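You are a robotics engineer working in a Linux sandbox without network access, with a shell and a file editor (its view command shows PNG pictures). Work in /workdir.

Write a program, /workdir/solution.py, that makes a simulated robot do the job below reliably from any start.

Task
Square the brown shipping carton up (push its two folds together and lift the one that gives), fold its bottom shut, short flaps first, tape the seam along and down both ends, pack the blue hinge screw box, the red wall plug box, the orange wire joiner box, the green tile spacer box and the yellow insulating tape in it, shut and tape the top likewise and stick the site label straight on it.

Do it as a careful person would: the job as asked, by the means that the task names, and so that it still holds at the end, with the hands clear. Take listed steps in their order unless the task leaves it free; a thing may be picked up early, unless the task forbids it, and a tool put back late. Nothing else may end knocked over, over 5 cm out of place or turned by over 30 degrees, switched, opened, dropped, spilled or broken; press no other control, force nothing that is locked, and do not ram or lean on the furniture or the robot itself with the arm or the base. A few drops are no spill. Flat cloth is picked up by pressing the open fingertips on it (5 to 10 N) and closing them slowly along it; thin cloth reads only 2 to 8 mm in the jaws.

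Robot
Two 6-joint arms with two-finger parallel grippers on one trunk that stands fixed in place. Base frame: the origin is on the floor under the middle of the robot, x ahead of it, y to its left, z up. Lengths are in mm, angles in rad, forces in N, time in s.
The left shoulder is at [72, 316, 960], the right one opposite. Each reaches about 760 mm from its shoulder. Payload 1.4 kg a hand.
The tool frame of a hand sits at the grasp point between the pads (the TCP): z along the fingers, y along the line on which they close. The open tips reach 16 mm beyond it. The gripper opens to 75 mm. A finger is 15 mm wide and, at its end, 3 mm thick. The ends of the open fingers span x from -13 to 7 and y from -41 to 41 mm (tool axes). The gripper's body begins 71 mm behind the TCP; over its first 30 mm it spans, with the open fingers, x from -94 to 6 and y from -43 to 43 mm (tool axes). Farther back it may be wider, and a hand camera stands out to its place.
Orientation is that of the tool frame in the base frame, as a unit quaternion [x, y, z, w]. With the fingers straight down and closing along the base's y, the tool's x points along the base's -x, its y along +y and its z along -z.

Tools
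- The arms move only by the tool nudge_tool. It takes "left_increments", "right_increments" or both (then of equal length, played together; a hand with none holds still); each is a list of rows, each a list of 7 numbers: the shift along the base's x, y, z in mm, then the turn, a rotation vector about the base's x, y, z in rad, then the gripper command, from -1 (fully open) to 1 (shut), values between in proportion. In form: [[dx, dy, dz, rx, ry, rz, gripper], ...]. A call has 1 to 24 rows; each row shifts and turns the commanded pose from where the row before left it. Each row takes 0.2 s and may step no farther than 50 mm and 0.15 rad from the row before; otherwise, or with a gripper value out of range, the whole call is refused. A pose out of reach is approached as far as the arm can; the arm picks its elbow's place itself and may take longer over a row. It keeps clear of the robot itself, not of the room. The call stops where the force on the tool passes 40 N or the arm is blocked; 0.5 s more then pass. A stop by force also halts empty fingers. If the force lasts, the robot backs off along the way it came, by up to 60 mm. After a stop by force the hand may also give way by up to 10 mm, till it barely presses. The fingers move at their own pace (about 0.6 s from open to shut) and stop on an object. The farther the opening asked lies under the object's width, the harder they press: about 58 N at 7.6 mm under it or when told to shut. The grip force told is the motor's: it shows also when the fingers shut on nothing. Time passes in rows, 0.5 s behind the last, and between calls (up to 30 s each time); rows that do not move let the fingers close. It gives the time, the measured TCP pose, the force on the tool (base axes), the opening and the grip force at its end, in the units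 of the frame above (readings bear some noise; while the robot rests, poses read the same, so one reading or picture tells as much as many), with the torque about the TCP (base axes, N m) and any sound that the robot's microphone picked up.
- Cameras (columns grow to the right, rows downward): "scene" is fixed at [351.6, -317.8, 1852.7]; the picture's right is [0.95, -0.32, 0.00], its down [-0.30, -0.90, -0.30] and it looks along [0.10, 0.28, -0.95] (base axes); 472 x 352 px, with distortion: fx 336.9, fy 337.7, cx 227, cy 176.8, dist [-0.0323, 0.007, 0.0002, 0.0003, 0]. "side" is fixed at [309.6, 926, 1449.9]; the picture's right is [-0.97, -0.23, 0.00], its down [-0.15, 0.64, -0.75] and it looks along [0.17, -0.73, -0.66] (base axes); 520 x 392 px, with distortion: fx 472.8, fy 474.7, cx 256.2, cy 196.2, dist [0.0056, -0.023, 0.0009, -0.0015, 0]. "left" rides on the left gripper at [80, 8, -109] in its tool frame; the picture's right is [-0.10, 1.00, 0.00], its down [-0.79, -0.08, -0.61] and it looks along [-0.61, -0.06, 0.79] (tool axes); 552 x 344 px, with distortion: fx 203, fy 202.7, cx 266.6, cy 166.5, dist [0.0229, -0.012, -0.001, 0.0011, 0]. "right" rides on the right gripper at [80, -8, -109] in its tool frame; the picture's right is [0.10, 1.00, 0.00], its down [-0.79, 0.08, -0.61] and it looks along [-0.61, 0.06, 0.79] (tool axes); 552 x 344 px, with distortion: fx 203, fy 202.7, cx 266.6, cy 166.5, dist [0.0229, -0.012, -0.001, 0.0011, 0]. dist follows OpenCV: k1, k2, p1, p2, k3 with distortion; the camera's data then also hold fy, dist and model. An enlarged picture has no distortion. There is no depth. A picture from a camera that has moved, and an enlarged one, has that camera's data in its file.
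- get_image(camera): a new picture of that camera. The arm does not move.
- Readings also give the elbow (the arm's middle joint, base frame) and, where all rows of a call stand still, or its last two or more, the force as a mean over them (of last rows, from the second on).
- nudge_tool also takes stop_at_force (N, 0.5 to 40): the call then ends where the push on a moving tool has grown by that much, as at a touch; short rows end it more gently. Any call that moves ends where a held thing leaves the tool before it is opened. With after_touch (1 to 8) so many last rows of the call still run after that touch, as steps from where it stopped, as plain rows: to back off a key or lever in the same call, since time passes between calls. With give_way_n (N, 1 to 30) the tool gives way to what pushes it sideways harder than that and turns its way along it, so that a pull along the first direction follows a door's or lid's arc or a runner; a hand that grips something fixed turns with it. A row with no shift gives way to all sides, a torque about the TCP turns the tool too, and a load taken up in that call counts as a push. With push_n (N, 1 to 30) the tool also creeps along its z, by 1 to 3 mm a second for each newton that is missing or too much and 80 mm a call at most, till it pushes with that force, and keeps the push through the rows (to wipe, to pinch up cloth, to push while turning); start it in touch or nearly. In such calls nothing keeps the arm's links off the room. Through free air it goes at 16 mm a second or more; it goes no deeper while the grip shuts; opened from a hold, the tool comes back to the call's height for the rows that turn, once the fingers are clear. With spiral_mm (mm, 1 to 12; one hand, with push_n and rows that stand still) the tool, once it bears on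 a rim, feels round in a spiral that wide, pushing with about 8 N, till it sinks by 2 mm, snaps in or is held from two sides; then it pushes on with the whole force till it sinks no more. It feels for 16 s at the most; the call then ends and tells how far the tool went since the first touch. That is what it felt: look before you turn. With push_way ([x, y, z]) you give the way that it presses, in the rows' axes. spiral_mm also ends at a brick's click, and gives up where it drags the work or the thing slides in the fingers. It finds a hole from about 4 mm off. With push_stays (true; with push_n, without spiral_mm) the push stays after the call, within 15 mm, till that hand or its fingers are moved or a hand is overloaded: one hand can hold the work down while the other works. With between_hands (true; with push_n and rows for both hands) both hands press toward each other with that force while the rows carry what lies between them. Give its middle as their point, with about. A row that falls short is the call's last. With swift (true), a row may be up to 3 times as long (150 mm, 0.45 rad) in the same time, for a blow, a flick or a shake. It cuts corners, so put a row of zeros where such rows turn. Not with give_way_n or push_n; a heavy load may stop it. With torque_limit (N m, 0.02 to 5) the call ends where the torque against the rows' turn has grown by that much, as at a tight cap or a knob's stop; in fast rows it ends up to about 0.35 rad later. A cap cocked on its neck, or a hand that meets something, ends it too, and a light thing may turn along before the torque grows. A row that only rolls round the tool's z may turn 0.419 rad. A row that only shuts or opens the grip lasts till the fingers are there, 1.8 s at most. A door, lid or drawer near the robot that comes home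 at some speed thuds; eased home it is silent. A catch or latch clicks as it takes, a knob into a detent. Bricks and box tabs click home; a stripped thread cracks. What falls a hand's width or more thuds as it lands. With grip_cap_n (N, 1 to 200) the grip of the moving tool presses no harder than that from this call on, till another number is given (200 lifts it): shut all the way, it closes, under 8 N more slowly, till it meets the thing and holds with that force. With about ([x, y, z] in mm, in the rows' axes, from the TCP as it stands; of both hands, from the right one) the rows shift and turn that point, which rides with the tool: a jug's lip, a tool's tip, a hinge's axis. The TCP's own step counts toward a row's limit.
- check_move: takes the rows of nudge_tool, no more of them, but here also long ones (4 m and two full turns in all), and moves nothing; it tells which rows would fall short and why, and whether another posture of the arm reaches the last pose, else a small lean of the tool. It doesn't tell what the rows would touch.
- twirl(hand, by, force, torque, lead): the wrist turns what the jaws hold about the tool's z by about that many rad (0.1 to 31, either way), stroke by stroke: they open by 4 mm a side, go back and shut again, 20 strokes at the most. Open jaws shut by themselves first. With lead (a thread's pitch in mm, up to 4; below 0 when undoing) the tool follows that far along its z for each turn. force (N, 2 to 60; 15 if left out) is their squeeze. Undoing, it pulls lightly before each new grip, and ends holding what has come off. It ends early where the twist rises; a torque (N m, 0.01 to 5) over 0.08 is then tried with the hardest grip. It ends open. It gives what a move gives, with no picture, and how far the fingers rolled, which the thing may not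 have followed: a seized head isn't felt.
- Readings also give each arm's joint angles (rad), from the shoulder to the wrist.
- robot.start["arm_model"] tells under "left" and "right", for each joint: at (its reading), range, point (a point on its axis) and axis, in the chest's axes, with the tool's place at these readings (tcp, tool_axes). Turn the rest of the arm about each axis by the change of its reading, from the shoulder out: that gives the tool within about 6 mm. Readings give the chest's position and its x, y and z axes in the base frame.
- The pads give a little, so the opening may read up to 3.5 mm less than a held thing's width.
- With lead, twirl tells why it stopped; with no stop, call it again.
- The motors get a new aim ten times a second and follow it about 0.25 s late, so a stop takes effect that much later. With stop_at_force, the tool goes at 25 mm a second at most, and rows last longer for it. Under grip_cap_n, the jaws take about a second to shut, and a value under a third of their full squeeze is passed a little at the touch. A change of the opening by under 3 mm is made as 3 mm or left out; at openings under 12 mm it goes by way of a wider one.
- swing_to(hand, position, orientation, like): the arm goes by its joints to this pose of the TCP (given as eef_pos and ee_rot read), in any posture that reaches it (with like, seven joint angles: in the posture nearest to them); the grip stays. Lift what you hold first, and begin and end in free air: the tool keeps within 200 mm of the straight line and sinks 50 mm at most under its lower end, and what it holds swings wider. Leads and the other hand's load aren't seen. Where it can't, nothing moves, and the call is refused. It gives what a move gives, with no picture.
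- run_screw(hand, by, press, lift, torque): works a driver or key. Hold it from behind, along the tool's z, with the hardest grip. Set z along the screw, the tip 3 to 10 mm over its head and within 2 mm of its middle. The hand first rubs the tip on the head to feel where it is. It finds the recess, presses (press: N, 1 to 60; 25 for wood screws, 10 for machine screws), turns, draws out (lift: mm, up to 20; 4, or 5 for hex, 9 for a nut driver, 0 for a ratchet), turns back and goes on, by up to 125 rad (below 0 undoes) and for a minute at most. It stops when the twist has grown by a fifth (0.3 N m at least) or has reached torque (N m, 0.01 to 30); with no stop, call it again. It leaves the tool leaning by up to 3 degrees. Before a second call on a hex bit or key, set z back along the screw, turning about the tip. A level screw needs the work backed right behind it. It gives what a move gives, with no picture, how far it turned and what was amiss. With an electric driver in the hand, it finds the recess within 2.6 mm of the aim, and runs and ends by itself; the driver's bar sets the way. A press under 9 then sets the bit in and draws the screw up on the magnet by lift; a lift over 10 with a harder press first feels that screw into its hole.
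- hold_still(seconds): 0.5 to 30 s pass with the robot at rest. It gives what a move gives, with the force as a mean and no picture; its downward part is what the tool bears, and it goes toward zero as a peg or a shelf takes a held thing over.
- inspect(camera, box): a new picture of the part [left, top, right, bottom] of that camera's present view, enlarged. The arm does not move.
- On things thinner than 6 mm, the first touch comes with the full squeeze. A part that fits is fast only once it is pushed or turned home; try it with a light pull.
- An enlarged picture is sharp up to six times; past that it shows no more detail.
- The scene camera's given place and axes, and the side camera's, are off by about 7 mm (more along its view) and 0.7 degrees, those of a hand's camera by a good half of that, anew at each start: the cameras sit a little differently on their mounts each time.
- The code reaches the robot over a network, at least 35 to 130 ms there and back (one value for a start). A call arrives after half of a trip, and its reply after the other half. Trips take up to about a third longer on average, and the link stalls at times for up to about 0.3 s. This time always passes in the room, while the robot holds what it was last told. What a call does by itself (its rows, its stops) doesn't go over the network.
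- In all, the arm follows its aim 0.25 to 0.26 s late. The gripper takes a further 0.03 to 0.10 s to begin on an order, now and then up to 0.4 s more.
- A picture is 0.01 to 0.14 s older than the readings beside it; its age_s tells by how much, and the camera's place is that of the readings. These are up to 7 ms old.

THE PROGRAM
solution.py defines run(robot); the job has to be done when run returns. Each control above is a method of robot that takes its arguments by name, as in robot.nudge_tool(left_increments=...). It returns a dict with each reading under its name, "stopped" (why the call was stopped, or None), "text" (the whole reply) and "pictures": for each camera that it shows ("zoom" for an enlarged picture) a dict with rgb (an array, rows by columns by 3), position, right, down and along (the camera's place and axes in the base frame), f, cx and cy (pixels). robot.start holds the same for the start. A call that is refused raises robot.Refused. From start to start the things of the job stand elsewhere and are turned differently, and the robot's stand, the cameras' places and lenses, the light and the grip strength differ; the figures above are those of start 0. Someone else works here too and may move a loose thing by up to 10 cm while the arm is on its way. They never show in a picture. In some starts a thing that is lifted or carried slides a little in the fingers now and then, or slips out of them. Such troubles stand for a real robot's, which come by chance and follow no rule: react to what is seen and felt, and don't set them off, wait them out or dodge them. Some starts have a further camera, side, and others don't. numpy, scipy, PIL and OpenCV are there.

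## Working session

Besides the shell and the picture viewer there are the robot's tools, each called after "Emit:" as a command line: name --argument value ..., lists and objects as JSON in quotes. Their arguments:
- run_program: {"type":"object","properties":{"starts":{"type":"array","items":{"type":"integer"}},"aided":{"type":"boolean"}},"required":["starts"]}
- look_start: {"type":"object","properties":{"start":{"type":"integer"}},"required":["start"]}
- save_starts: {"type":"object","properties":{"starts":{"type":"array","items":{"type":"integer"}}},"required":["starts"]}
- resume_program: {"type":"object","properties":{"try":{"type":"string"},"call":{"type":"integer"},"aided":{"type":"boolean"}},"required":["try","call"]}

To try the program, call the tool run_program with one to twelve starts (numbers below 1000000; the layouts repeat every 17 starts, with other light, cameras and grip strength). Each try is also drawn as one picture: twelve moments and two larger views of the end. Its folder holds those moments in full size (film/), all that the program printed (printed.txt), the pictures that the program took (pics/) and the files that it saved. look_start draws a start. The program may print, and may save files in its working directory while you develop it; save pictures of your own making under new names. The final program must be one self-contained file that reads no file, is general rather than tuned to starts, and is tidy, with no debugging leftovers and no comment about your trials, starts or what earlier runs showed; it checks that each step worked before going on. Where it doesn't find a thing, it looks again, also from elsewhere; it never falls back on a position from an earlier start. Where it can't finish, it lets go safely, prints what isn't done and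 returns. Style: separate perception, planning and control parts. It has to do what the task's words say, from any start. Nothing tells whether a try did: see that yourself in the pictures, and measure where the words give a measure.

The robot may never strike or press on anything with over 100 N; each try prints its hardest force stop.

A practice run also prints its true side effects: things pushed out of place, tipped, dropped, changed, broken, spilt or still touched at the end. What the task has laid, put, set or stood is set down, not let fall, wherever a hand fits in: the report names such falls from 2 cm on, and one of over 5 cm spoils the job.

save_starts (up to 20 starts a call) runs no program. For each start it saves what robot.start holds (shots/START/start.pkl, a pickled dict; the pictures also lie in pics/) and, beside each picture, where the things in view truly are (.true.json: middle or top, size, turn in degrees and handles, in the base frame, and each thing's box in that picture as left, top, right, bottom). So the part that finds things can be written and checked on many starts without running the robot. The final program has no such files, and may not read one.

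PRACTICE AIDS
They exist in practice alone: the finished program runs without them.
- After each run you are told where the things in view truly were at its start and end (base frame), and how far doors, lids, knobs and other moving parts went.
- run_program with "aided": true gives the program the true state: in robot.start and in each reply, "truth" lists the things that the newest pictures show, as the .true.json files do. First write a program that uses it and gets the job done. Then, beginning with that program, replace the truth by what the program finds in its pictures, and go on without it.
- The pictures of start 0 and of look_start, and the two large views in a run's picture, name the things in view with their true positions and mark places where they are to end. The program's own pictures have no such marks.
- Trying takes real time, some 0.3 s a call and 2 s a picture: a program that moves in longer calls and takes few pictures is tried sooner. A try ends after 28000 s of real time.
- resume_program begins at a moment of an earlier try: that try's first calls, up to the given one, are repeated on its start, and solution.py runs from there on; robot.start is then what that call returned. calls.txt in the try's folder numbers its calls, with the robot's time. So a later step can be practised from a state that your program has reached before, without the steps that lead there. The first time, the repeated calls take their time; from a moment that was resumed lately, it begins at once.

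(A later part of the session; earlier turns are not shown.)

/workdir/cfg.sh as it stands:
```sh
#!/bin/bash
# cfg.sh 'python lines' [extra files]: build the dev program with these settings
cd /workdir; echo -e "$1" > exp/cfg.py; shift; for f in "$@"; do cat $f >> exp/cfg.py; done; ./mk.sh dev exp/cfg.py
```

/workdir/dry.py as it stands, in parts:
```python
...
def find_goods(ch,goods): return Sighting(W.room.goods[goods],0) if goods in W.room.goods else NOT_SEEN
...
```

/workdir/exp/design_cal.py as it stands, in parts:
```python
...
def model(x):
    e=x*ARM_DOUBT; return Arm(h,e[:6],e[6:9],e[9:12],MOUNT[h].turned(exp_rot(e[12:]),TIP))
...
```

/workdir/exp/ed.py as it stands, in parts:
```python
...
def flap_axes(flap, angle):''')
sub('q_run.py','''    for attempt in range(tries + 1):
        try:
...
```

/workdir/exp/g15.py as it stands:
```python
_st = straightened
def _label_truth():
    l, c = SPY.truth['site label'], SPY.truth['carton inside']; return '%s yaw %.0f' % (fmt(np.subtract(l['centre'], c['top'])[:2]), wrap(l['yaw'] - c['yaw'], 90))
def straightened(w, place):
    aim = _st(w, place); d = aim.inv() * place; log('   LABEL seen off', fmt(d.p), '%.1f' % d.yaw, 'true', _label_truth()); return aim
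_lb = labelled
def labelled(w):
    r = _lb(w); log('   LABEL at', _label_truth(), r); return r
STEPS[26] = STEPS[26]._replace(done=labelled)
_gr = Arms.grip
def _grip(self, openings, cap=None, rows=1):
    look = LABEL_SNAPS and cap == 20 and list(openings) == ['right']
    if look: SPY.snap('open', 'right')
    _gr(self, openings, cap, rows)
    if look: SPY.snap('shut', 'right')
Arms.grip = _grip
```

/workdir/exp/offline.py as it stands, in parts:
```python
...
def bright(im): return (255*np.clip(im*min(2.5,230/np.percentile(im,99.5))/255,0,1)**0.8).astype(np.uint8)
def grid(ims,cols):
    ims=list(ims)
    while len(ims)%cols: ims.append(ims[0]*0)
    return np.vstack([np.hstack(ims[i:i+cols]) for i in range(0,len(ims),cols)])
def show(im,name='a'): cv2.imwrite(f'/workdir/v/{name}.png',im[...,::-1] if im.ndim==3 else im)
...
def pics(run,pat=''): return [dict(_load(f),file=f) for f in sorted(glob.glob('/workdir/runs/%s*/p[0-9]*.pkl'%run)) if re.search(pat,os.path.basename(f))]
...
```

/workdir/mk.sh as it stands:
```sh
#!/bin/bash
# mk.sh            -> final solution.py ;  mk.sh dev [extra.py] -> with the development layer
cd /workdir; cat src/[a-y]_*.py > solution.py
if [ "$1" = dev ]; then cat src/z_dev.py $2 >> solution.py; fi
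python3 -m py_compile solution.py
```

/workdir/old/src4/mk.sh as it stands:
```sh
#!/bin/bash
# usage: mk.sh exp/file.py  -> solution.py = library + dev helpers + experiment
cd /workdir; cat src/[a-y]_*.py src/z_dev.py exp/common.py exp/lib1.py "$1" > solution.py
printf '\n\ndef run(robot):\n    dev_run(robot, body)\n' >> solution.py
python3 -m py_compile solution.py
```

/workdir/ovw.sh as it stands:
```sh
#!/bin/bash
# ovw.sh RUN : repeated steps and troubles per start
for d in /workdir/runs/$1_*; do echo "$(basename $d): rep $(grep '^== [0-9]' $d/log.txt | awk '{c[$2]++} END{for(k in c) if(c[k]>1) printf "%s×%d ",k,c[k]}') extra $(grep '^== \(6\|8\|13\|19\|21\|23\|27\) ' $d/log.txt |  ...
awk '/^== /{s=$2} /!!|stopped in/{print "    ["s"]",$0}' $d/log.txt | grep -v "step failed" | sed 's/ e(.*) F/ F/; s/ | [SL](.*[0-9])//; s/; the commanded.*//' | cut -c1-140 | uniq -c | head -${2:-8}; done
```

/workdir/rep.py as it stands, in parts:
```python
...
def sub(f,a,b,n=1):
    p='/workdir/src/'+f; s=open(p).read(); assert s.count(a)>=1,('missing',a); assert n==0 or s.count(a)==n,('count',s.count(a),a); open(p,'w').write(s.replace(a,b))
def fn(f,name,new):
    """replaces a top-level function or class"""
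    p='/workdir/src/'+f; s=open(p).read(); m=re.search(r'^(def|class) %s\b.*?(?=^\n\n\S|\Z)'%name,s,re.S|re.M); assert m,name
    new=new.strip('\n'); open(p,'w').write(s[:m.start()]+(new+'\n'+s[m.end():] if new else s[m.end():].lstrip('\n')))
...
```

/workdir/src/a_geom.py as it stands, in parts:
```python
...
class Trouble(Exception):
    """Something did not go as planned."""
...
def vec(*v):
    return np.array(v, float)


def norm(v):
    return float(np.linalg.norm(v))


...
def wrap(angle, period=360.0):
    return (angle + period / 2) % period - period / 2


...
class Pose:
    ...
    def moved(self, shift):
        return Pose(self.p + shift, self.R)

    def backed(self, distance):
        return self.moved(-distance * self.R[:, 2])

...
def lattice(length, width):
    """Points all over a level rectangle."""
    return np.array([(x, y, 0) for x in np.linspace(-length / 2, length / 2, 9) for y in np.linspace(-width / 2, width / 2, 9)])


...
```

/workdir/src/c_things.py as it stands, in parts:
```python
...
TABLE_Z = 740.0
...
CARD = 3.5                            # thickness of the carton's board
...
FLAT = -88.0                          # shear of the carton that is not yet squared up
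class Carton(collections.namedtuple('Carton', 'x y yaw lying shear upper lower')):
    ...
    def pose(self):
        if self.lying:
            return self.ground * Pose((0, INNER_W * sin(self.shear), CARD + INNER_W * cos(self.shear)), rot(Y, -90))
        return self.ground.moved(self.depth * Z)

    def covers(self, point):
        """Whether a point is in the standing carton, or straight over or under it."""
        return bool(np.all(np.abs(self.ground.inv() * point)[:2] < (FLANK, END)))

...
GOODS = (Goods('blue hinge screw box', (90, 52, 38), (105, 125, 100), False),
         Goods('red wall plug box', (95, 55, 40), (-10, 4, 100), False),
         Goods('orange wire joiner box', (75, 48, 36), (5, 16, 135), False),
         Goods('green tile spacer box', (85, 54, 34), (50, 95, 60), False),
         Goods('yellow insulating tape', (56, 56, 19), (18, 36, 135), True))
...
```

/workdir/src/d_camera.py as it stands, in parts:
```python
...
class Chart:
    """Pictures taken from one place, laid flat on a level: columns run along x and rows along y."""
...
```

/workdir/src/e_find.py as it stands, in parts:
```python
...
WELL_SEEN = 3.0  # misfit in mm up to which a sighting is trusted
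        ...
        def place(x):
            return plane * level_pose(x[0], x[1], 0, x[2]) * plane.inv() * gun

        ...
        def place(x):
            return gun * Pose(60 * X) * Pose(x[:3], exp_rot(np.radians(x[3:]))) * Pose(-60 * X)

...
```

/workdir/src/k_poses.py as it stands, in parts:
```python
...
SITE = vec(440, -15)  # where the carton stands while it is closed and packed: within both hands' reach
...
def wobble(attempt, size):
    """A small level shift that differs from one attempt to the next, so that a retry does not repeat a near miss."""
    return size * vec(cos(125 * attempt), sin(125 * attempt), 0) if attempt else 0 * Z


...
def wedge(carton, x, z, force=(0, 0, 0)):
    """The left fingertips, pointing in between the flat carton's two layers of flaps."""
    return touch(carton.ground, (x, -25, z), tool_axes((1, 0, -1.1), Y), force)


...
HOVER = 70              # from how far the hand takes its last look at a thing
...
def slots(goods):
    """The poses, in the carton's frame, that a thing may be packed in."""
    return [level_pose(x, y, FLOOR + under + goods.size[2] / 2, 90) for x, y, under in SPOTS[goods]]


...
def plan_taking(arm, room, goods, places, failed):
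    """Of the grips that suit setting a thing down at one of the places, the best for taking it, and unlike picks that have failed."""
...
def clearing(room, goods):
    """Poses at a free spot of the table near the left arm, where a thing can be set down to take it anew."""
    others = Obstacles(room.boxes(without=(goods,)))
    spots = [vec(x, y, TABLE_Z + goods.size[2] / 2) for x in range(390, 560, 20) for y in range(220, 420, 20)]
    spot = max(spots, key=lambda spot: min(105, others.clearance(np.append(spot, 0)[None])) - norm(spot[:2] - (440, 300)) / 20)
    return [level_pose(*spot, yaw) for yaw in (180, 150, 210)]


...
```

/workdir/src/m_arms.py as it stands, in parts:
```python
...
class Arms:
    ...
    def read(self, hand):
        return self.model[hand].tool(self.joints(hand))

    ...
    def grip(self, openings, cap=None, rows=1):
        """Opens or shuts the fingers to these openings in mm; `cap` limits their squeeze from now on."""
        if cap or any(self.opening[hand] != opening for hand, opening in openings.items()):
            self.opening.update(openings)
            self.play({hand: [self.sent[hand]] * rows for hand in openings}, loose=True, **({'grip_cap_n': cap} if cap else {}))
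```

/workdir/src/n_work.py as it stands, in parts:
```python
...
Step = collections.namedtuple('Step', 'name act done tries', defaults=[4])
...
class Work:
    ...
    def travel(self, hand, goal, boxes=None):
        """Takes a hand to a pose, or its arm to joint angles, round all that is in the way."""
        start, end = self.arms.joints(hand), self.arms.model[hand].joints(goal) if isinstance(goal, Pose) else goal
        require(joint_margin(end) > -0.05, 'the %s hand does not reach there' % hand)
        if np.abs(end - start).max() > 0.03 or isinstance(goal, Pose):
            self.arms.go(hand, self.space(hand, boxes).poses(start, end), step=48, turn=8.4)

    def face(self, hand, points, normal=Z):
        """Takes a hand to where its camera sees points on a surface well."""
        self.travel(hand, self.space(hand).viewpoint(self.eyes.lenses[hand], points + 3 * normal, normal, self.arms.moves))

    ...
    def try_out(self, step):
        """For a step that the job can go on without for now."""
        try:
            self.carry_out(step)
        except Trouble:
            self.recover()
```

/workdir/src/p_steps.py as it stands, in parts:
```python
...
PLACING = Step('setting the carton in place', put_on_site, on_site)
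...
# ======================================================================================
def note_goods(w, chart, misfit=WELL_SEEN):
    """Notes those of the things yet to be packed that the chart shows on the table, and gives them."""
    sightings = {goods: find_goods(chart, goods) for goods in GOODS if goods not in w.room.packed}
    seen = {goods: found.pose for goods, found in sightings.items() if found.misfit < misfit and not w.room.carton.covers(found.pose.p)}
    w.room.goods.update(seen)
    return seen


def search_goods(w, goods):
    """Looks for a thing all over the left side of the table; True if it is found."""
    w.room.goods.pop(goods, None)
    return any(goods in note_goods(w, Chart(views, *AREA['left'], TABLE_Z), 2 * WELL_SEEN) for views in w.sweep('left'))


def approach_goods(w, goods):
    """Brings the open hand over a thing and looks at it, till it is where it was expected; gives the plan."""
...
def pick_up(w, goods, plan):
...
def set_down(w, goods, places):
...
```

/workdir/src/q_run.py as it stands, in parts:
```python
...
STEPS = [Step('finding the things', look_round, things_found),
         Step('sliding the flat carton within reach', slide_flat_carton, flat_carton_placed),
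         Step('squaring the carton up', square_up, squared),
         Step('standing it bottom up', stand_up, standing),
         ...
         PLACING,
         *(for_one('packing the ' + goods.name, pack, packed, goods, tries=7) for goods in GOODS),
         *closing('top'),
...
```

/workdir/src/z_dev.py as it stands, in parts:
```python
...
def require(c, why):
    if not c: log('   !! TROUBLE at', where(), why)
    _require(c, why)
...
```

```bash
cd /workdir && sed -n '/^SPARE\|^HOVER/p' src/k_poses.py; sed -n '/^def slots/,$p' src/k_poses.py | sed -n 1,95p; sed -n 70,116p src/p_steps.py
```

```text
SPARE = 8               # by how much the fingers open to let go
HOVER = 70              # from how far the hand takes its last look at a thing
def slots(goods):
    """The poses, in the carton's frame, that a thing may be packed in."""
    return [level_pose(x, y, FLOOR + under + goods.size[2] / 2, 90) for x, y, under in SPOTS[goods]]


def goods_balls(goods):
    length, width, height = goods.size
    if goods.round:
        return np.column_stack([ring((0, 0, 0), (length - height) / 2)[::3], np.full(11, height / 2)])
    ends = corners(vec(length, width, height) - 8)
    return np.vstack([beads(a, b, 4, 15) for a, b in zip(ends[:4], ends[4:])])


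def grips(goods):
    """Ways to hold a thing across its width, from above, each with how awkward it is."""
    height = goods.size[2]
    for tilt, along in itertools.product((-3, 0, 5, 10, 15, 20, 25, 30, 40, 50), (0,) if goods.round else (-26, -13, 0, 13, 26)):
        rise = max(height / 2 - 3 - tilt / 10, 20 - height / 2 + 6 * sin(abs(tilt)))
        yield abs(tilt) / 15 + abs(along) / 20, Pose((along, 0, rise), heading(90 - tilt, 180))


def setting_down(space, goods, grip, places):
    """The easiest tool pose that sets a thing down at one of the places, if need be tipped on its lower edge; its ease and the place."""
    poses = [((place * Pose(R=rot(X, lean))).moved(goods.size[1] / 2 * sin(abs(lean)) * Z) * grip, lean, place)
             for place in places for lean in (0, -6, 6, -12, 12, -18, 18)]
    return max(((pose, space.ease(pose, 7) - abs(lean) / 12, place) for pose, lean, place in poses), key=lambda way: way[1])


def plan_taking(arm, room, goods, places, failed):
    """Of the grips that suit setting a thing down at one of the places, the best for taking it, and unlike picks that have failed."""
    boxes, lying = room.boxes(without=(goods,)), room.goods[goods]
    picking, placing = Space(arm, hand_balls(75), boxes), Space(arm, hand_balls(goods.size[1] + SPARE), boxes)
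    options = [(setting_down(placing, goods, grip, places)[1], strain, grip) for strain, grip in grips(goods)]
    least, plans = max(option[0] for option in options) - 4, []
    for place_ease, strain, grip in options:
        for turn, lean in itertools.product(range(0, 360, 20 if goods.round else 180), (0, -8, 8, -16, 16, -24, 24)):
            if place_ease > least:
                pick = lying * Pose(R=rot(Z, turn) @ rot(X, lean)) * grip
                lowest = min((pick * vec(-3, side, 16))[2] for side in (-39, 39))
                pick = pick.moved(max(0, TABLE_Z + 4 - lowest) * Z)
                ease = min(picking.ease(pick, 7), picking.ease(pick.backed(HOVER), 7)) - lean ** 2 / (20 if goods.round else 80)
                ease -= 3 * sum(norm(pick.p - other.p) < 15 and pick.angle_to(other) < 12 for other in failed)
                plans.append((ease + place_ease - strain, Taking(ease, grip, pick, places)))
    return max(plans, key=lambda plan: plan[0])[1]


def over_flaps(carton):
    """The space over the standing flaps that a carried thing keeps out of, since it may hang lower than it was taken."""
    return Box(carton.pose * Pose((LONG_HINGE + FLAP) * Z), (2 * FLANK, 2 * END, 80))


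def clearing(room, goods):
    """Poses at a free spot of the table near the left arm, where a thing can be set down to take it anew."""
    others = Obstacles(room.boxes(without=(goods,)))
    spots = [vec(x, y, TABLE_Z + goods.size[2] / 2) for x in range(390, 560, 20) for y in range(220, 420, 20)]
    spot = max(spots, key=lambda spot: min(105, others.clearance(np.append(spot, 0)[None])) - norm(spot[:2] - (440, 300)) / 20)
    return [level_pose(*spot, yaw) for yaw in (180, 150, 210)]


def plan_packing(arm, room, goods, failed):
    """How to take a thing, and where to put it: in the carton or, if no grip suits that, nearer on the table."""
    direct = plan_taking(arm, room, goods, [room.carton.pose * slot for slot in slots(goods)], failed)
    roundabout = direct if direct.ease > 0 else plan_taking(arm, room, goods, clearing(room, goods), failed)
    plan = roundabout if roundabout.ease > direct.ease + 3 else direct
    require(plan.ease > -20, 'the %s is out of reach' % goods.name)
    return plan
def pin_lower_layer(w, carton):
    """Slips the left fingertips in between the two layers of flaps and presses the lower one on the table."""
    arms, ground = w.arms, carton.ground.inv()
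    for rise in (5.0, 6.5, 3.8, 8.0):
        arms.go('left', [wedge(carton, -148, 12), wedge(carton, -148, 0, -2.5 * Z)], step=5)
        table = (ground * arms.tip('left'))[2]
        entry = wedge(carton, -148, table + rise)
        arms.go('left', entry)
        arms.settle('left', entry, 0.7)
        arms.shift('left', 26 * carton.ground.R[:, 0], step=4)
        x = (ground * arms.tip('left'))[0]
        arms.go('left', wedge(carton, x, table + CARD, vec(1, 0, -8)), step=5)
        x, _, z = ground * arms.tip('left')
        if x > -131 and 0 < z - table < 7:
            return
        arms.go('left', [wedge(carton, x, z + 1), wedge(carton, -150, z + 1)], step=10)
    raise Trouble('the fingertips do not get in between the layers of the flat carton')


def square_up(w):
    """Holds the lower layer, pushes the right fold toward the left one and lifts it, well past square, so that it stays."""
    arms, carton = w.arms, w.carton()
    start = carton.shear - FLAT
    arms.grip(dict.fromkeys(HANDS, 0))
    w.expect(*(carton.but(shear=shear) for shear in (0, -25, -50)))
    if start < 10:
        w.travel('right', at_right_fold(carton, -220, 35))
        w.travel('left', wedge(carton, -150, 25))
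        arms.go('right', at_right_fold(carton, -220, 13, -6 * Z), step=6)
        pin_lower_layer(w, carton)
        arms.go('right', [at_right_fold(carton, y, z) for y, z in ((-220, 40), (-301, 40), (-301, 10))])
        arms.go('right', [at_right_fold(carton, -300, 0, -Z), at_right_fold(carton, -290, 1, 3 * Y)], step=5)
    else:
        w.travel('left', wedge(carton, -118, 22))
        arms.go('left', wedge(carton, -118, CARD, vec(1, 0, -8)), step=6)
        w.travel('right', raising_wall(carton, start).moved(-25 * Y))
    angles = [angle for angle in (8, 15, 25, 40, 55, 70, 90, 105, 120, 130, 140) if angle > start]
    arms.go('right', [raising_wall(carton, angle, vec(0, 2, 1) if angle < 100 else Y) for angle in angles], step=12)
    arms.wait(4)
    arms.go('right', [raising_wall(carton, angle) for angle in (125, 110, 90, 75)], step=15)
    arms.move({'right': raising_wall(carton, 75).moved(vec(0, -40, 30)), 'left': [wedge(carton, -122, 14), wedge(carton, -150, 45)]})
    w.suppose(carton.but(shear=0))


def squared(w):
    return not w.carton().lying or abs(w.carton().shear) < 15
```

```bash
cd /workdir && for k in 1 2 3 5 7 9 11 12 20 22 24; do echo -n "step $k: "; for d in runs/078* runs/08[145]* runs/090*; do grep -c "^== $k " $d/log.txt; done | sort -n | uniq -c | awk '{printf "%sx:%s ",$2,$1}'; echo; done; rm -f v/a.png; cat > exp/t58.py <<'E'
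exec(open('/workdir/exp/offline.py').read())
ims=[]
for d in pics('090_start71','p0(471|525)'):
    ims.append(cv2.resize(bright(d['view'].rgb),(660,412)))
    t=d['truth']['orange wire joiner box']; print(d['file'][-40:],t['centre'],t['yaw'],[(g.name[:3],p.p,round(p.yaw)) for g,p in d['room'].goods.items()], d['tools']['left'].R[:,2]*100,d['tools']['left'].R[:,1]*100)
    ch=Chart([d['view']],(300,150),(550,400),TABLE_Z,step=1.0); s=find_goods(ch,[g for g in GOODS if 'orange' in g.name][0]); print('  seen',s.pose.p,s.pose.yaw,s.misfit)
for f in sorted(glob.glob('/workdir/runs/090_start71/s04*fail*')+glob.glob('/workdir/runs/090_start71/s05*fail*'))[::3]: ims.append(cv2.resize(bright(cv2.imread(f)[...,::-1]),(660,412)))
show(grid(ims,2))
E
python3 exp/t58.py
```

```text
step 1: 0x:7 1x:49 2x:4 
step 2: 1x:50 2x:9 4x:1 
step 3: 1x:60 
step 5: 1x:60 
step 7: 1x:60 
step 9: 1x:60 
step 11: 0x:6 1x:54 
step 12: 0x:6 1x:53 2x:1 
step 20: 0x:10 1x:50 
step 22: 0x:10 1x:50 
step 24: 0x:10 1x:50 
90_start71/p0471_approach_goods_left.pkl [416.0, 289.0, 758.0] -28.0 [('ora', array([416.7, 286.1, 758. ]), 152), ('gre', array([432.1, 179.2, 757. ]), 72), ('yel', array([681.1, 352.4, 749.5]), 29)] [-11.1  -9.3 -98.9] [ 45.5  88.  -13.4]
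  seen [417.7 286.5 758. ] 152.4374507435117 0.7563722755861056
90_start71/p0525_approach_goods_left.pkl [416.0, 289.0, 758.0] -28.0 [('ora', array([417.4, 286. , 758. ]), 153), ('gre', array([432.1, 179.2, 757. ]), 72), ('yel', array([681.1, 352.4, 749.5]), 29)] [   0.3   -0.1 -100. ] [45.2 89.2  0.1]
  seen [418.6 286.6 758. ] 151.86238561845792 0.9198346663466944
```

View /workdir/v/a.png

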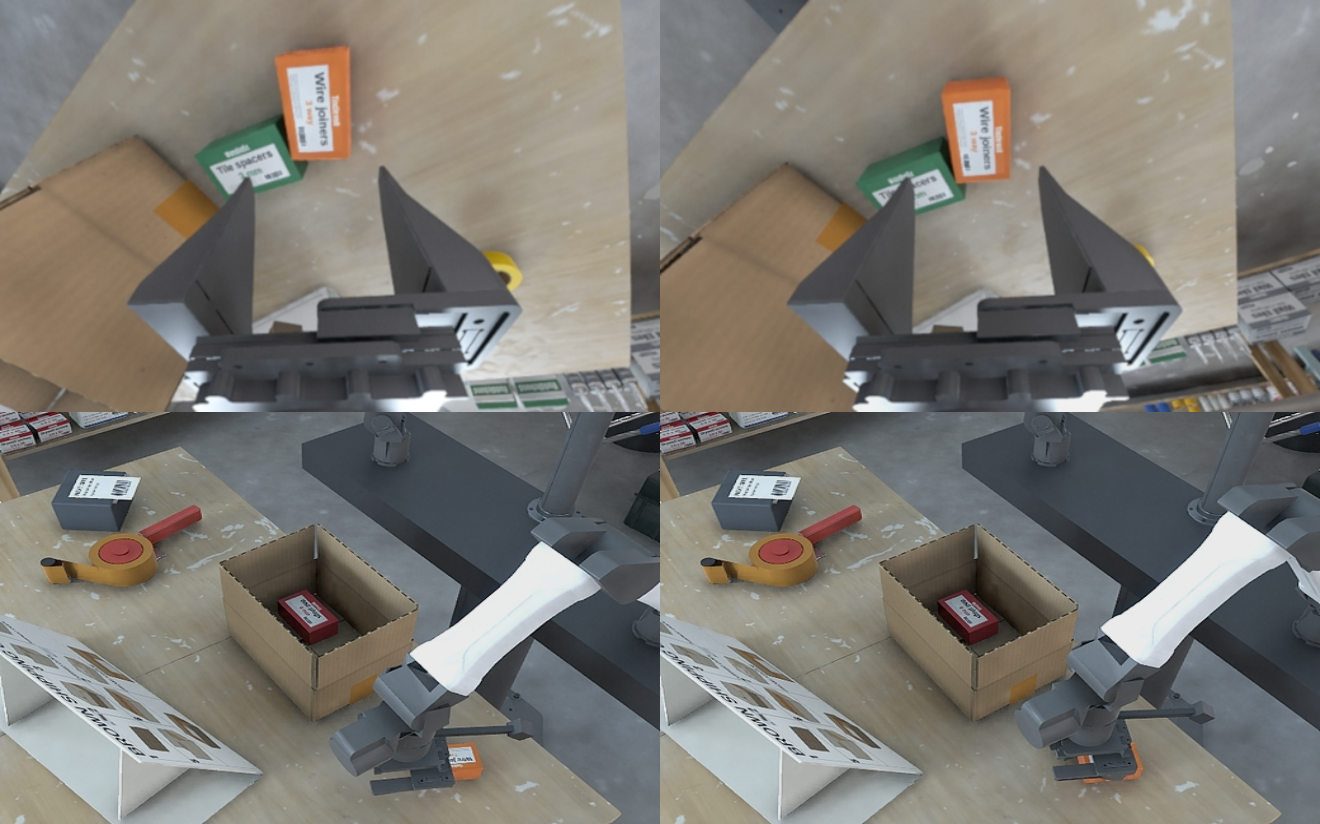

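```bash
cd /workdir && cat >> exp/t58.py <<'E'
G=[g for g in GOODS if 'green' in g.name][0]
for d in pics('090_start71','p0(4[7-9]|5[0-7]).*approach'):
    a=d['room'].goods[[g for g in GOODS if 'orange' in g.name][0]].p
    ch=Chart([d['view']],a[:2]-220,a[:2]+220,TABLE_Z,step=1.0); s=find_goods(ch,G); t=d['truth']['green tile spacer box']
    print(s.pose and (s.pose.p,round(s.pose.yaw)),round(s.misfit,1),t['centre'],t['yaw'])
E
python3 exp/t58.py | tail -6; sed -n 52,68p src/p_steps.py; for d in runs/078* runs/08[145]* runs/090*; do [ $(grep -c "^== 2 " $d/log.txt) = 4 ] && echo $d && awk '/^== /{on=($2==2)} on' $d/log.txt | grep "==\|!!\|pin_lower_layer:1[01]\|square_up:1[28]" | sed 's/ e([^)]*)//g' | cut -c1-120 | head -32; done; sed -n '/^def wedge/,/^def raising_wall/p' src/k_poses.py;  sed -n '/^def raising_wall/,/^$/p' src/k_poses.py
```

```text
(array([426.8, 205.8, 757. ]), 77) 3.7 [424.0, 210.0, 757.0] 79.0
(array([427.2, 205.7, 757. ]), 78) 3.1 [424.0, 210.0, 757.0] 79.0
(array([426.1, 204.3, 757. ]), 78) 3.1 [424.0, 209.0, 757.0] 79.0
(array([427.7, 205. , 757. ]), 79) 6.7 [424.0, 209.0, 757.0] 79.0
(array([428.7, 202.1, 757. ]), 80) 4.4 [424.0, 209.0, 757.0] 79.0
(array([435.3, 201. , 757. ]), 72) 1.2 [432.0, 204.0, 757.0] 72.0
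def slide_flat_carton(w):
    arms, carton = w.arms, w.carton()
    target = flat_site(w.room, w.arms.model)
    arms.grip(dict.fromkeys(HANDS, 0))
    for hand in HANDS:
        w.travel(hand, on_flat_carton(carton, hand, 25))
    w.expect(target)
    arms.move({hand: on_flat_carton(carton, hand, 0, -7 * Z).touch_first() for hand in HANDS}, step=10)
    drag = {hand: target.ground.R.T @ unit(on_flat_carton(target, hand, 0).p - on_flat_carton(carton, hand, 0).p) for hand in HANDS}
    arms.move({hand: on_flat_carton(target, hand, 0, 3.5 * drag[hand] - 7 * Z) for hand in HANDS}, step=10)
    arms.move({hand: [on_flat_carton(target, hand, 0, -3 * Z), on_flat_carton(target, hand, 30)] for hand in HANDS}, step=12)
    w.suppose(target)


def flat_carton_placed(w):
    return w.carton().shear != FLAT or flat_site(w.room, w.arms.model) == w.room.carton

runs/084_start34
== 2 squaring the carton up (resume at 63, t=75)
#87 pin_lower_layer:11 L(395 76 747) F(-4 1 10) w0.0
#91 square_up:12 R(492 -188 743) F(0 -4 2) w0.0
#93 square_up:18 R(492 -10 903) F(2 0 0) w0.0 | L(531 122) y-2.0 s-88 (-0 0 0 -0)
#95 square_up:18 R(490 105 842) F(-1 -2 -0) w0.0
== 2 squaring the carton up (resume at 104, t=142)
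#125 pin_lower_layer:11 L(405 103 748) F(0 0 8) w0.0 | L(543 119) y-5.0 s-88 (-0 0 0 0) tilt2
#129 square_up:12 R(493 -164 742) F(-1 -3 0) w0.0 | L(542 121) y-4.0 s-88 (-0 0 0 0)
#131 square_up:18 R(499 13 904) F(-2 -2 -0) w0.0 | L(546 141) y-5.0 s-88 (0 0 0 0)
#133 square_up:18 R(500 126 842) F(-3 -2 -0) w0.0
== 2 squaring the carton up (resume at 142, t=199)
#163 pin_lower_layer:11 L(420 129 747) F(-2 -0 9) w0.0 | L(559 136) y-9.0 s-88 (-0 0 0 0) tilt2
#167 square_up:12 R(493 -134 744) F(-4 -2 0) w0.0 | L(561 149) y-9.0 s-88 (0 0 0 0)
#169 square_up:18 R(507 33 903) F(-3 -2 -1) w0.0 | L(562 157) y-9.0 s-88 (-0 0 0 0)
#171 square_up:18 R(502 139 840) F(-4 -4 -0) w0.0
== 2 squaring the carton up (resume at 180, t=256)
#201 pin_lower_layer:11 L(436 152 748) F(-3 -0 11) w0.0 | L(571 153) y-11.0 s-88 (-0 -0 0 0) tilt2
#205 square_up:12 R(490 -124 743) F(1 -2 -1) w0.0
#207 square_up:18 R(521 43 899) F(-2 -2 -1) w0.0 | L(571 165) y-9.0 s-3 (-0 -0 0 0)
#209 square_up:18 R(516 146 848) F(1 0 0) w0.0 | L(571 165) y-9.0 s42 (0 -0 0 0)
   !! carton seen wrongly
def wedge(carton, x, z, force=(0, 0, 0)):
    """The left fingertips, pointing in between the flat carton's two layers of flaps."""
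    return touch(carton.ground, (x, -25, z), tool_axes((1, 0, -1.1), Y), force)


def at_right_fold(carton, y, z, force=(0, 0, 0), lean=0.2):
    return touch(carton.ground, (-30, y, z), tool_axes((0.1, lean, -1), -X), force)


def raising_wall(carton, angle, force=(0, 0, 0)):
def raising_wall(carton, angle, force=(0, 0, 0)):
    """The right fingertips behind the right wall, which has been raised by that angle."""
    y, z = -120 + min(angle, 90) / 15 - 155 * cos(angle) - 6 * sin(angle), 155 * sin(angle) - 2
    return at_right_fold(carton, y, z, force, lean=0.2 + min(angle, 100) / 180)
```

```bash
cd /workdir && cat > /tmp/e.py <<'E'
from rep import *
sub('p_steps.py','''def pin_lower_layer(w, carton):''','''SLIDING = Step('sliding the flat carton within reach', slide_flat_carton, flat_carton_placed)


def pin_lower_layer(w, carton, press):''')
sub('p_steps.py',"wedge(carton, x, table + CARD, vec(1, 0, -8)), step=5)","wedge(carton, x, table + CARD, vec(1, 0, -press)), step=5)")
sub('p_steps.py','''    arms, carton = w.arms, w.carton()
    start = carton.shear - FLAT
''','''    arms, press = w.arms, np.clip(6 + 2 * w.attempt, 8, 14)
    if w.attempt > 1:
        w.try_out(SLIDING)
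    carton = w.carton()
    start = carton.shear - FLAT
''')
sub('p_steps.py',"pin_lower_layer(w, carton)\n        arms.go","pin_lower_layer(w, carton, press)\n        arms.go")
sub('q_run.py',"         Step('sliding the flat carton within reach', slide_flat_carton, flat_carton_placed),\n","         SLIDING,\n")
sub('q_run.py',"square_up, squared)","square_up, squared, tries=8)")
sub('q_run.py',"pack, packed, goods, tries=7)","pack, packed, goods, tries=9)")
fn('p_steps.py','note_goods','''def note_goods(w, chart, misfit=WELL_SEEN):
    """Notes those of the things yet to be packed that the chart shows on the table, and gives them; a glimpse will do near a known place."""
    room, seen = w.room, {}
    for goods in (goods for goods in GOODS if goods not in room.packed):
        found = find_goods(chart, goods)
        glimpsed = found.misfit < 2.5 * WELL_SEEN and goods in room.goods and 15 < norm(found.pose.p - room.goods[goods].p) < 110
        if (found.misfit < misfit or glimpsed) and not room.carton.covers(found.pose.p):
            seen[goods] = found.pose
    room.goods.update(seen)
    return seen
''')
fn('p_steps.py','approach_goods','''def approach_goods(w, goods, planner):
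    """Brings the open hand over a thing and looks at it, till it and its neighbours are where they were expected; gives the plan."""
    w.arms.grip({'left': 75})
    if w.failed_picks and goods in w.room.goods:
        w.face('left', w.room.goods[goods] * lattice(220, 220))
        note_goods(w, w.eyes.chart('left', w.room.goods[goods].p, 220))
    for look in range(5):
        require(goods in w.room.goods or search_goods(w, goods), 'the %s is not to be found' % goods.name)
        expected, plan = dict(w.room.goods), planner(w.arms.model['left'], w.room, goods, w.failed_picks)
        aimed, hover = expected[goods], plan.pick.backed(HOVER)
        from_hover = look < 3 and (hover * w.arms.model['left'].mount).p[2] > aimed.p[2] + 80  # else the camera would look along the table
        if from_hover:
            w.travel('left', hover)
        else:
            w.face('left', aimed * lattice(130, 130))
        chart = w.eyes.chart('left', aimed.p, 220)
        note_goods(w, chart)
        pose, misfit = find_goods(chart, goods)
        crowded = look < 2 and any(norm(w.room.goods[other].p - expected.get(other, aimed).p) > 15 for other in neighbours(w.room, goods))
        if pose and not crowded and norm(pose.p - aimed.p) < 10 and (goods.round or abs(wrap(pose.yaw - aimed.yaw, 180)) < 6):
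            if not from_hover:
                w.travel('left', hover)
            return plan._replace(pick=plan.pick.moved((pose.p - aimed.p) * (misfit < WELL_SEEN)))
        if misfit < 2 * WELL_SEEN:
            w.room.goods[goods] = pose
        else:
            del w.room.goods[goods]
    raise Trouble('the %s is not to be made out from the hand' % goods.name)
''')
fn('p_steps.py','pack','''def move_goods(w, goods, planner):
    plan = approach_goods(w, goods, planner)
    w.failed_picks.append(plan.pick)
    pick_up(w, goods, plan)
    w.failed_picks.clear()
    set_down(w, goods, plan.places)


def pack(w, goods):
    """Sets a thing into the carton; first brings back a carton that is astray, and moves off a neighbour that seems to be in the way."""
    carton, load = w.carton(), w.arms.load['left']
    astray = norm(SITE - carton[:2]) > 50 or abs(carton.yaw) > 12
    if load:
        places = [(carton.pose * slot).moved(wobble(w.attempt, 6)) for slot in slots(goods)]
        return set_down(w, load.goods, clearing(w.room, load.goods) if astray or load.goods != goods else places)
    if astray:
        w.try_out(PLACING)
    if len(w.failed_picks) in (3, 5) and neighbours(w.room, goods):
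        move_goods(w, neighbours(w.room, goods)[0], plan_moving_aside)
    move_goods(w, goods, plan_packing)
''')
fn('k_poses.py','plan_packing','''def neighbours(room, goods):
    """The things on the table that lie near enough to one to hinder the fingers, the nearest first."""
    apart = {other: norm(pose.p - room.goods[goods].p) for other, pose in room.goods.items() if other != goods} if goods in room.goods else {}
    return sorted((other for other in apart if apart[other] < 110), key=apart.get)


def plan_moving_aside(arm, room, goods, failed):
    return plan_taking(arm, room, goods, clearing(room, goods), failed)


def plan_packing(arm, room, goods, failed):
    """How to take a thing, and where to put it: in the carton or, if no grip suits that, nearer on the table."""
    direct = plan_taking(arm, room, goods, [room.carton.pose * slot for slot in slots(goods)], failed)
    roundabout = direct if direct.ease > 0 else plan_moving_aside(arm, room, goods, failed)
    plan = roundabout if roundabout.ease > direct.ease + 3 else direct
    require(plan.ease > -20, 'the %s is out of reach' % goods.name)
    return plan
''')
E
python3 /tmp/e.py; grep -n "^Goods\|^class Goods" -A6 src/c_things.py | cut -c1-170; sed -n '/^def find_goods/,/^$/p' src/e_find.py;  ./cfg.sh "INJECT=lambda w: False\nLABEL_SNAPS=False\nLAST_STEP=17" exp/g13.py exp/g15.py
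```

```text
71:Goods = collections.namedtuple('Goods', 'name size colour round')  # a colour is (hue from, hue to, least saturation)
72-GOODS = (Goods('blue hinge screw box', (90, 52, 38), (105, 125, 100), False),
73-         Goods('red wall plug box', (95, 55, 40), (-10, 4, 100), False),
74-         Goods('orange wire joiner box', (75, 48, 36), (5, 16, 135), False),
75-         Goods('green tile spacer box', (85, 54, 34), (50, 95, 60), False),
76-         Goods('yellow insulating tape', (56, 56, 19), (18, 36, 135), True))
77-
def find_goods(chart, goods):
    """Tries the full colour and a paler one, for faces that glare."""
    (length, width, height), (low, high, saturation) = goods.size, goods.colour
    shape = np.vstack([ring((0, 0, s * height / 2), length / 2) for s in (-1, 1)]) if goods.round else corners(goods.size)
    patches = [p for share in (1, 0.75) for p in chart.patches(chart.coloured(low, high, share * saturation), 0.3 * length * width)[:5]]
    return best_of(chart.fit([(shape, p)], Pose((TABLE_Z + height / 2) * Z), long_way(p) + (vec(0) if goods.round else vec(0, -35, 35, 90)))
                   for p in patches if cv2.contourArea(p) < 4.5 * length * width)
```

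Emit:
resume_program --try "090_start71" --call 464 --aided true

```text
start 71: the program ran to its end; ended at 725 s after 85 calls; force stops 0; side effects: none; picture: runs/094_start71/film.png
truly, at the start (base frame, mm): brown shipping carton middle [405.0, -25.0, 742.0], turned -73.0 degrees; blue hinge screw box middle [632.0, 261.0, 759.0], turned 175.0 degrees; brown shipping carton inside top [362.0, -38.0, 828.0], turned -73.0 degrees; red wall plug box middle [317.0, 290.0, 760.0], turned 79.0 degrees; orange wire joiner box middle [416.0, 284.0, 758.0], turned -32.0 degrees; green tile spacer box middle [428.0, 179.0, 757.0], turned 72.0 degrees; yellow insulating tape middle [677.0, 352.0, 749.0], turned 29.0 degrees; site label middle [512.0, -556.0, 815.0], turned -129.0 degrees; brown shipping carton right bottom flap middle [380.0, -247.0, 745.0], turned to -0.0 degrees (shut 90.0, open 0.0); brown shipping carton back bottom flap middle [366.0, -215.0, 752.0], turned to 0.0 degrees (shut 90.0, open 0.0); label feeder middle [532.0, -573.0, 777.0], turned -129.0 degrees; red tape gun middle [530.0, -385.0, 769.0], turned 10.0 degrees; brown shipping carton back wall middle [455.0, -187.0, 752.0], turned to 178.0 degrees (shut 90.0, open 0.0)
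truly, at the end (base frame, mm): brown shipping carton middle [516.0, -8.0, 792.0], turned -91.0 degrees; blue hinge screw box middle [476.0, -74.0, 766.0], turned 88.0 degrees; brown shipping carton inside top [429.0, -6.0, 748.0], turned -91.0 degrees; red wall plug box middle [397.0, -67.0, 767.0], turned 80.0 degrees; orange wire joiner box middle [478.0, 16.0, 764.0], turned -100.0 degrees; green tile spacer box middle [399.0, 30.0, 764.0], turned -90.0 degrees; yellow insulating tape middle [677.0, 352.0, 749.0], turned 29.0 degrees; site label middle [512.0, -556.0, 815.0], turned -129.0 degrees; label feeder middle [532.0, -573.0, 777.0], turned -129.0 degrees; red tape gun middle [537.0, -395.0, 769.0], turned 10.0 degrees
truly, parts that move: brown shipping carton right bottom flap turns from 90 (shut) to 0 (open) degrees: -0 at the start, -0 to 122.7 on the way, 89.9 at the end; brown shipping carton back bottom flap turns from 90 (shut) to 0 (open) degrees: 0 at the start, -13.3 to 90.3 on the way, 90.1 at the end; brown shipping carton back wall turns from 90 (shut) to 0 (open) degrees: 178 at the start, 45 to 178 on the way, 92.2 at the end; brown shipping carton left top flap turns from 90 (shut) to 0 (open) degrees: 0 at the start, 0 to 0 on the way, -0 at the end; brown shipping carton left wall turns from 90 (shut) to 0 (open) degrees: 2 at the start, 2 to 135 on the way, 87.8 at the end; brown shipping carton front top flap turns from 90 (shut) to 0 (open) degrees: 0 at the start, -8.7 to 3.1 on the way, 1.2 at the end; brown shipping carton left bottom flap turns from 90 (shut) to 0 (open) degrees: 0 at the start, 0 to 120.3 on the way, 89.9 at the end; brown shipping carton front bottom flap turns from 90 (shut) to 0 (open) degrees: 0 at the start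, -2.4 to 90.3 on the way, 90.1 at the end
reached the end, cpu 8
```

```bash
cd /workdir && ./ovw.sh 094
export OMP_NUM_THREADS=1; ./mk.sh && (./dry.py 13 -m 0 > /tmp/d1.txt 2>&1 & ./dry.py 9 -m 0 > /tmp/d2.txt 2>&1; wait); cut -c1-200 /tmp/d1.txt /tmp/d2.txt | grep -v "fold_long" | head -20; cp -r src bak/src_095; ./cfg.sh "INJECT=lambda w: False\nLABEL_SNAPS=False" exp/g13.py exp/g15.py
```

```text
094_start71: rep 16×2  extra  0 thud
2 square_up:15 ro L13:2
10 grip_handle:5 ro L13:5
14 second go L13
15 second go L13
27 carry_gun:15 rt L13:-4
calls/robot s/cpu 13:334/821/39
16 pick_up:3 lo L9:5
16 set_down:6 lm3 L9:1
27 carry_gun:15 rt L9:-4
calls/robot s/cpu 9:311/783/35
```

```bash
cd /workdir && ls && wc -l src/*.py solution.py && tail -5 solution.py && cat cfg.sh mk.sh ovw.sh
```

```text
__pycache__
bak
br
cfg.sh
dry.py
exp
lg
mk.sh
old
ov
ovw.sh
pics
pv.py
rep.py
runs
sheet.py
shots
solution.py
src
start0
v
   173 src/a_geom.py
   126 src/b_robot.py
   142 src/c_things.py
   117 src/d_camera.py
   202 src/e_find.py
   135 src/f_edges.py
   109 src/g_calib.py
    63 src/h_eyes.py
   142 src/j_route.py
   437 src/k_poses.py
   139 src/m_arms.py
   130 src/n_work.py
   725 src/p_steps.py
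    58 src/q_run.py
   187 src/z_dev.py
  2927 solution.py
  5812 total
    look = LABEL_SNAPS and cap == 20 and list(openings) == ['right']
    if look: SPY.snap('open', 'right')
    _gr(self, openings, cap, rows)
    if look: SPY.snap('shut', 'right')
Arms.grip = _grip
#!/bin/bash
# cfg.sh 'python lines' [extra files]: build the dev program with these settings
cd /workdir; echo -e "$1" > exp/cfg.py; shift; for f in "$@"; do cat $f >> exp/cfg.py; done; ./mk.sh dev exp/cfg.py
#!/bin/bash
# mk.sh            -> final solution.py ;  mk.sh dev [extra.py] -> with the development layer
cd /workdir; cat src/[a-y]_*.py > solution.py
if [ "$1" = dev ]; then cat src/z_dev.py $2 >> solution.py; fi
python3 -m py_compile solution.py
#!/bin/bash
# ovw.sh RUN : repeated steps and troubles per start
for d in /workdir/runs/$1_*; do echo "$(basename $d): rep $(grep '^== [0-9]' $d/log.txt | awk '{c[$2]++} END{for(k in c) if(c[k]>1) printf "%s×%d ",k,c[k]}') extra $(grep '^== \(6\|8\|13\|19\|21\|23\|27\) ' $d/log.txt | awk '{printf "%s ",$2}') $(grep -c thud $d/log.txt) thud"
awk '/^== /{s=$2} /!!|stopped in/{print "    ["s"]",$0}' $d/log.txt | grep -v "step failed" | sed 's/ e(.*) F/ F/; s/ | [SL](.*[0-9])//; s/; the commanded.*//' | cut -c1-140 | uniq -c | head -${2:-8}; done
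```

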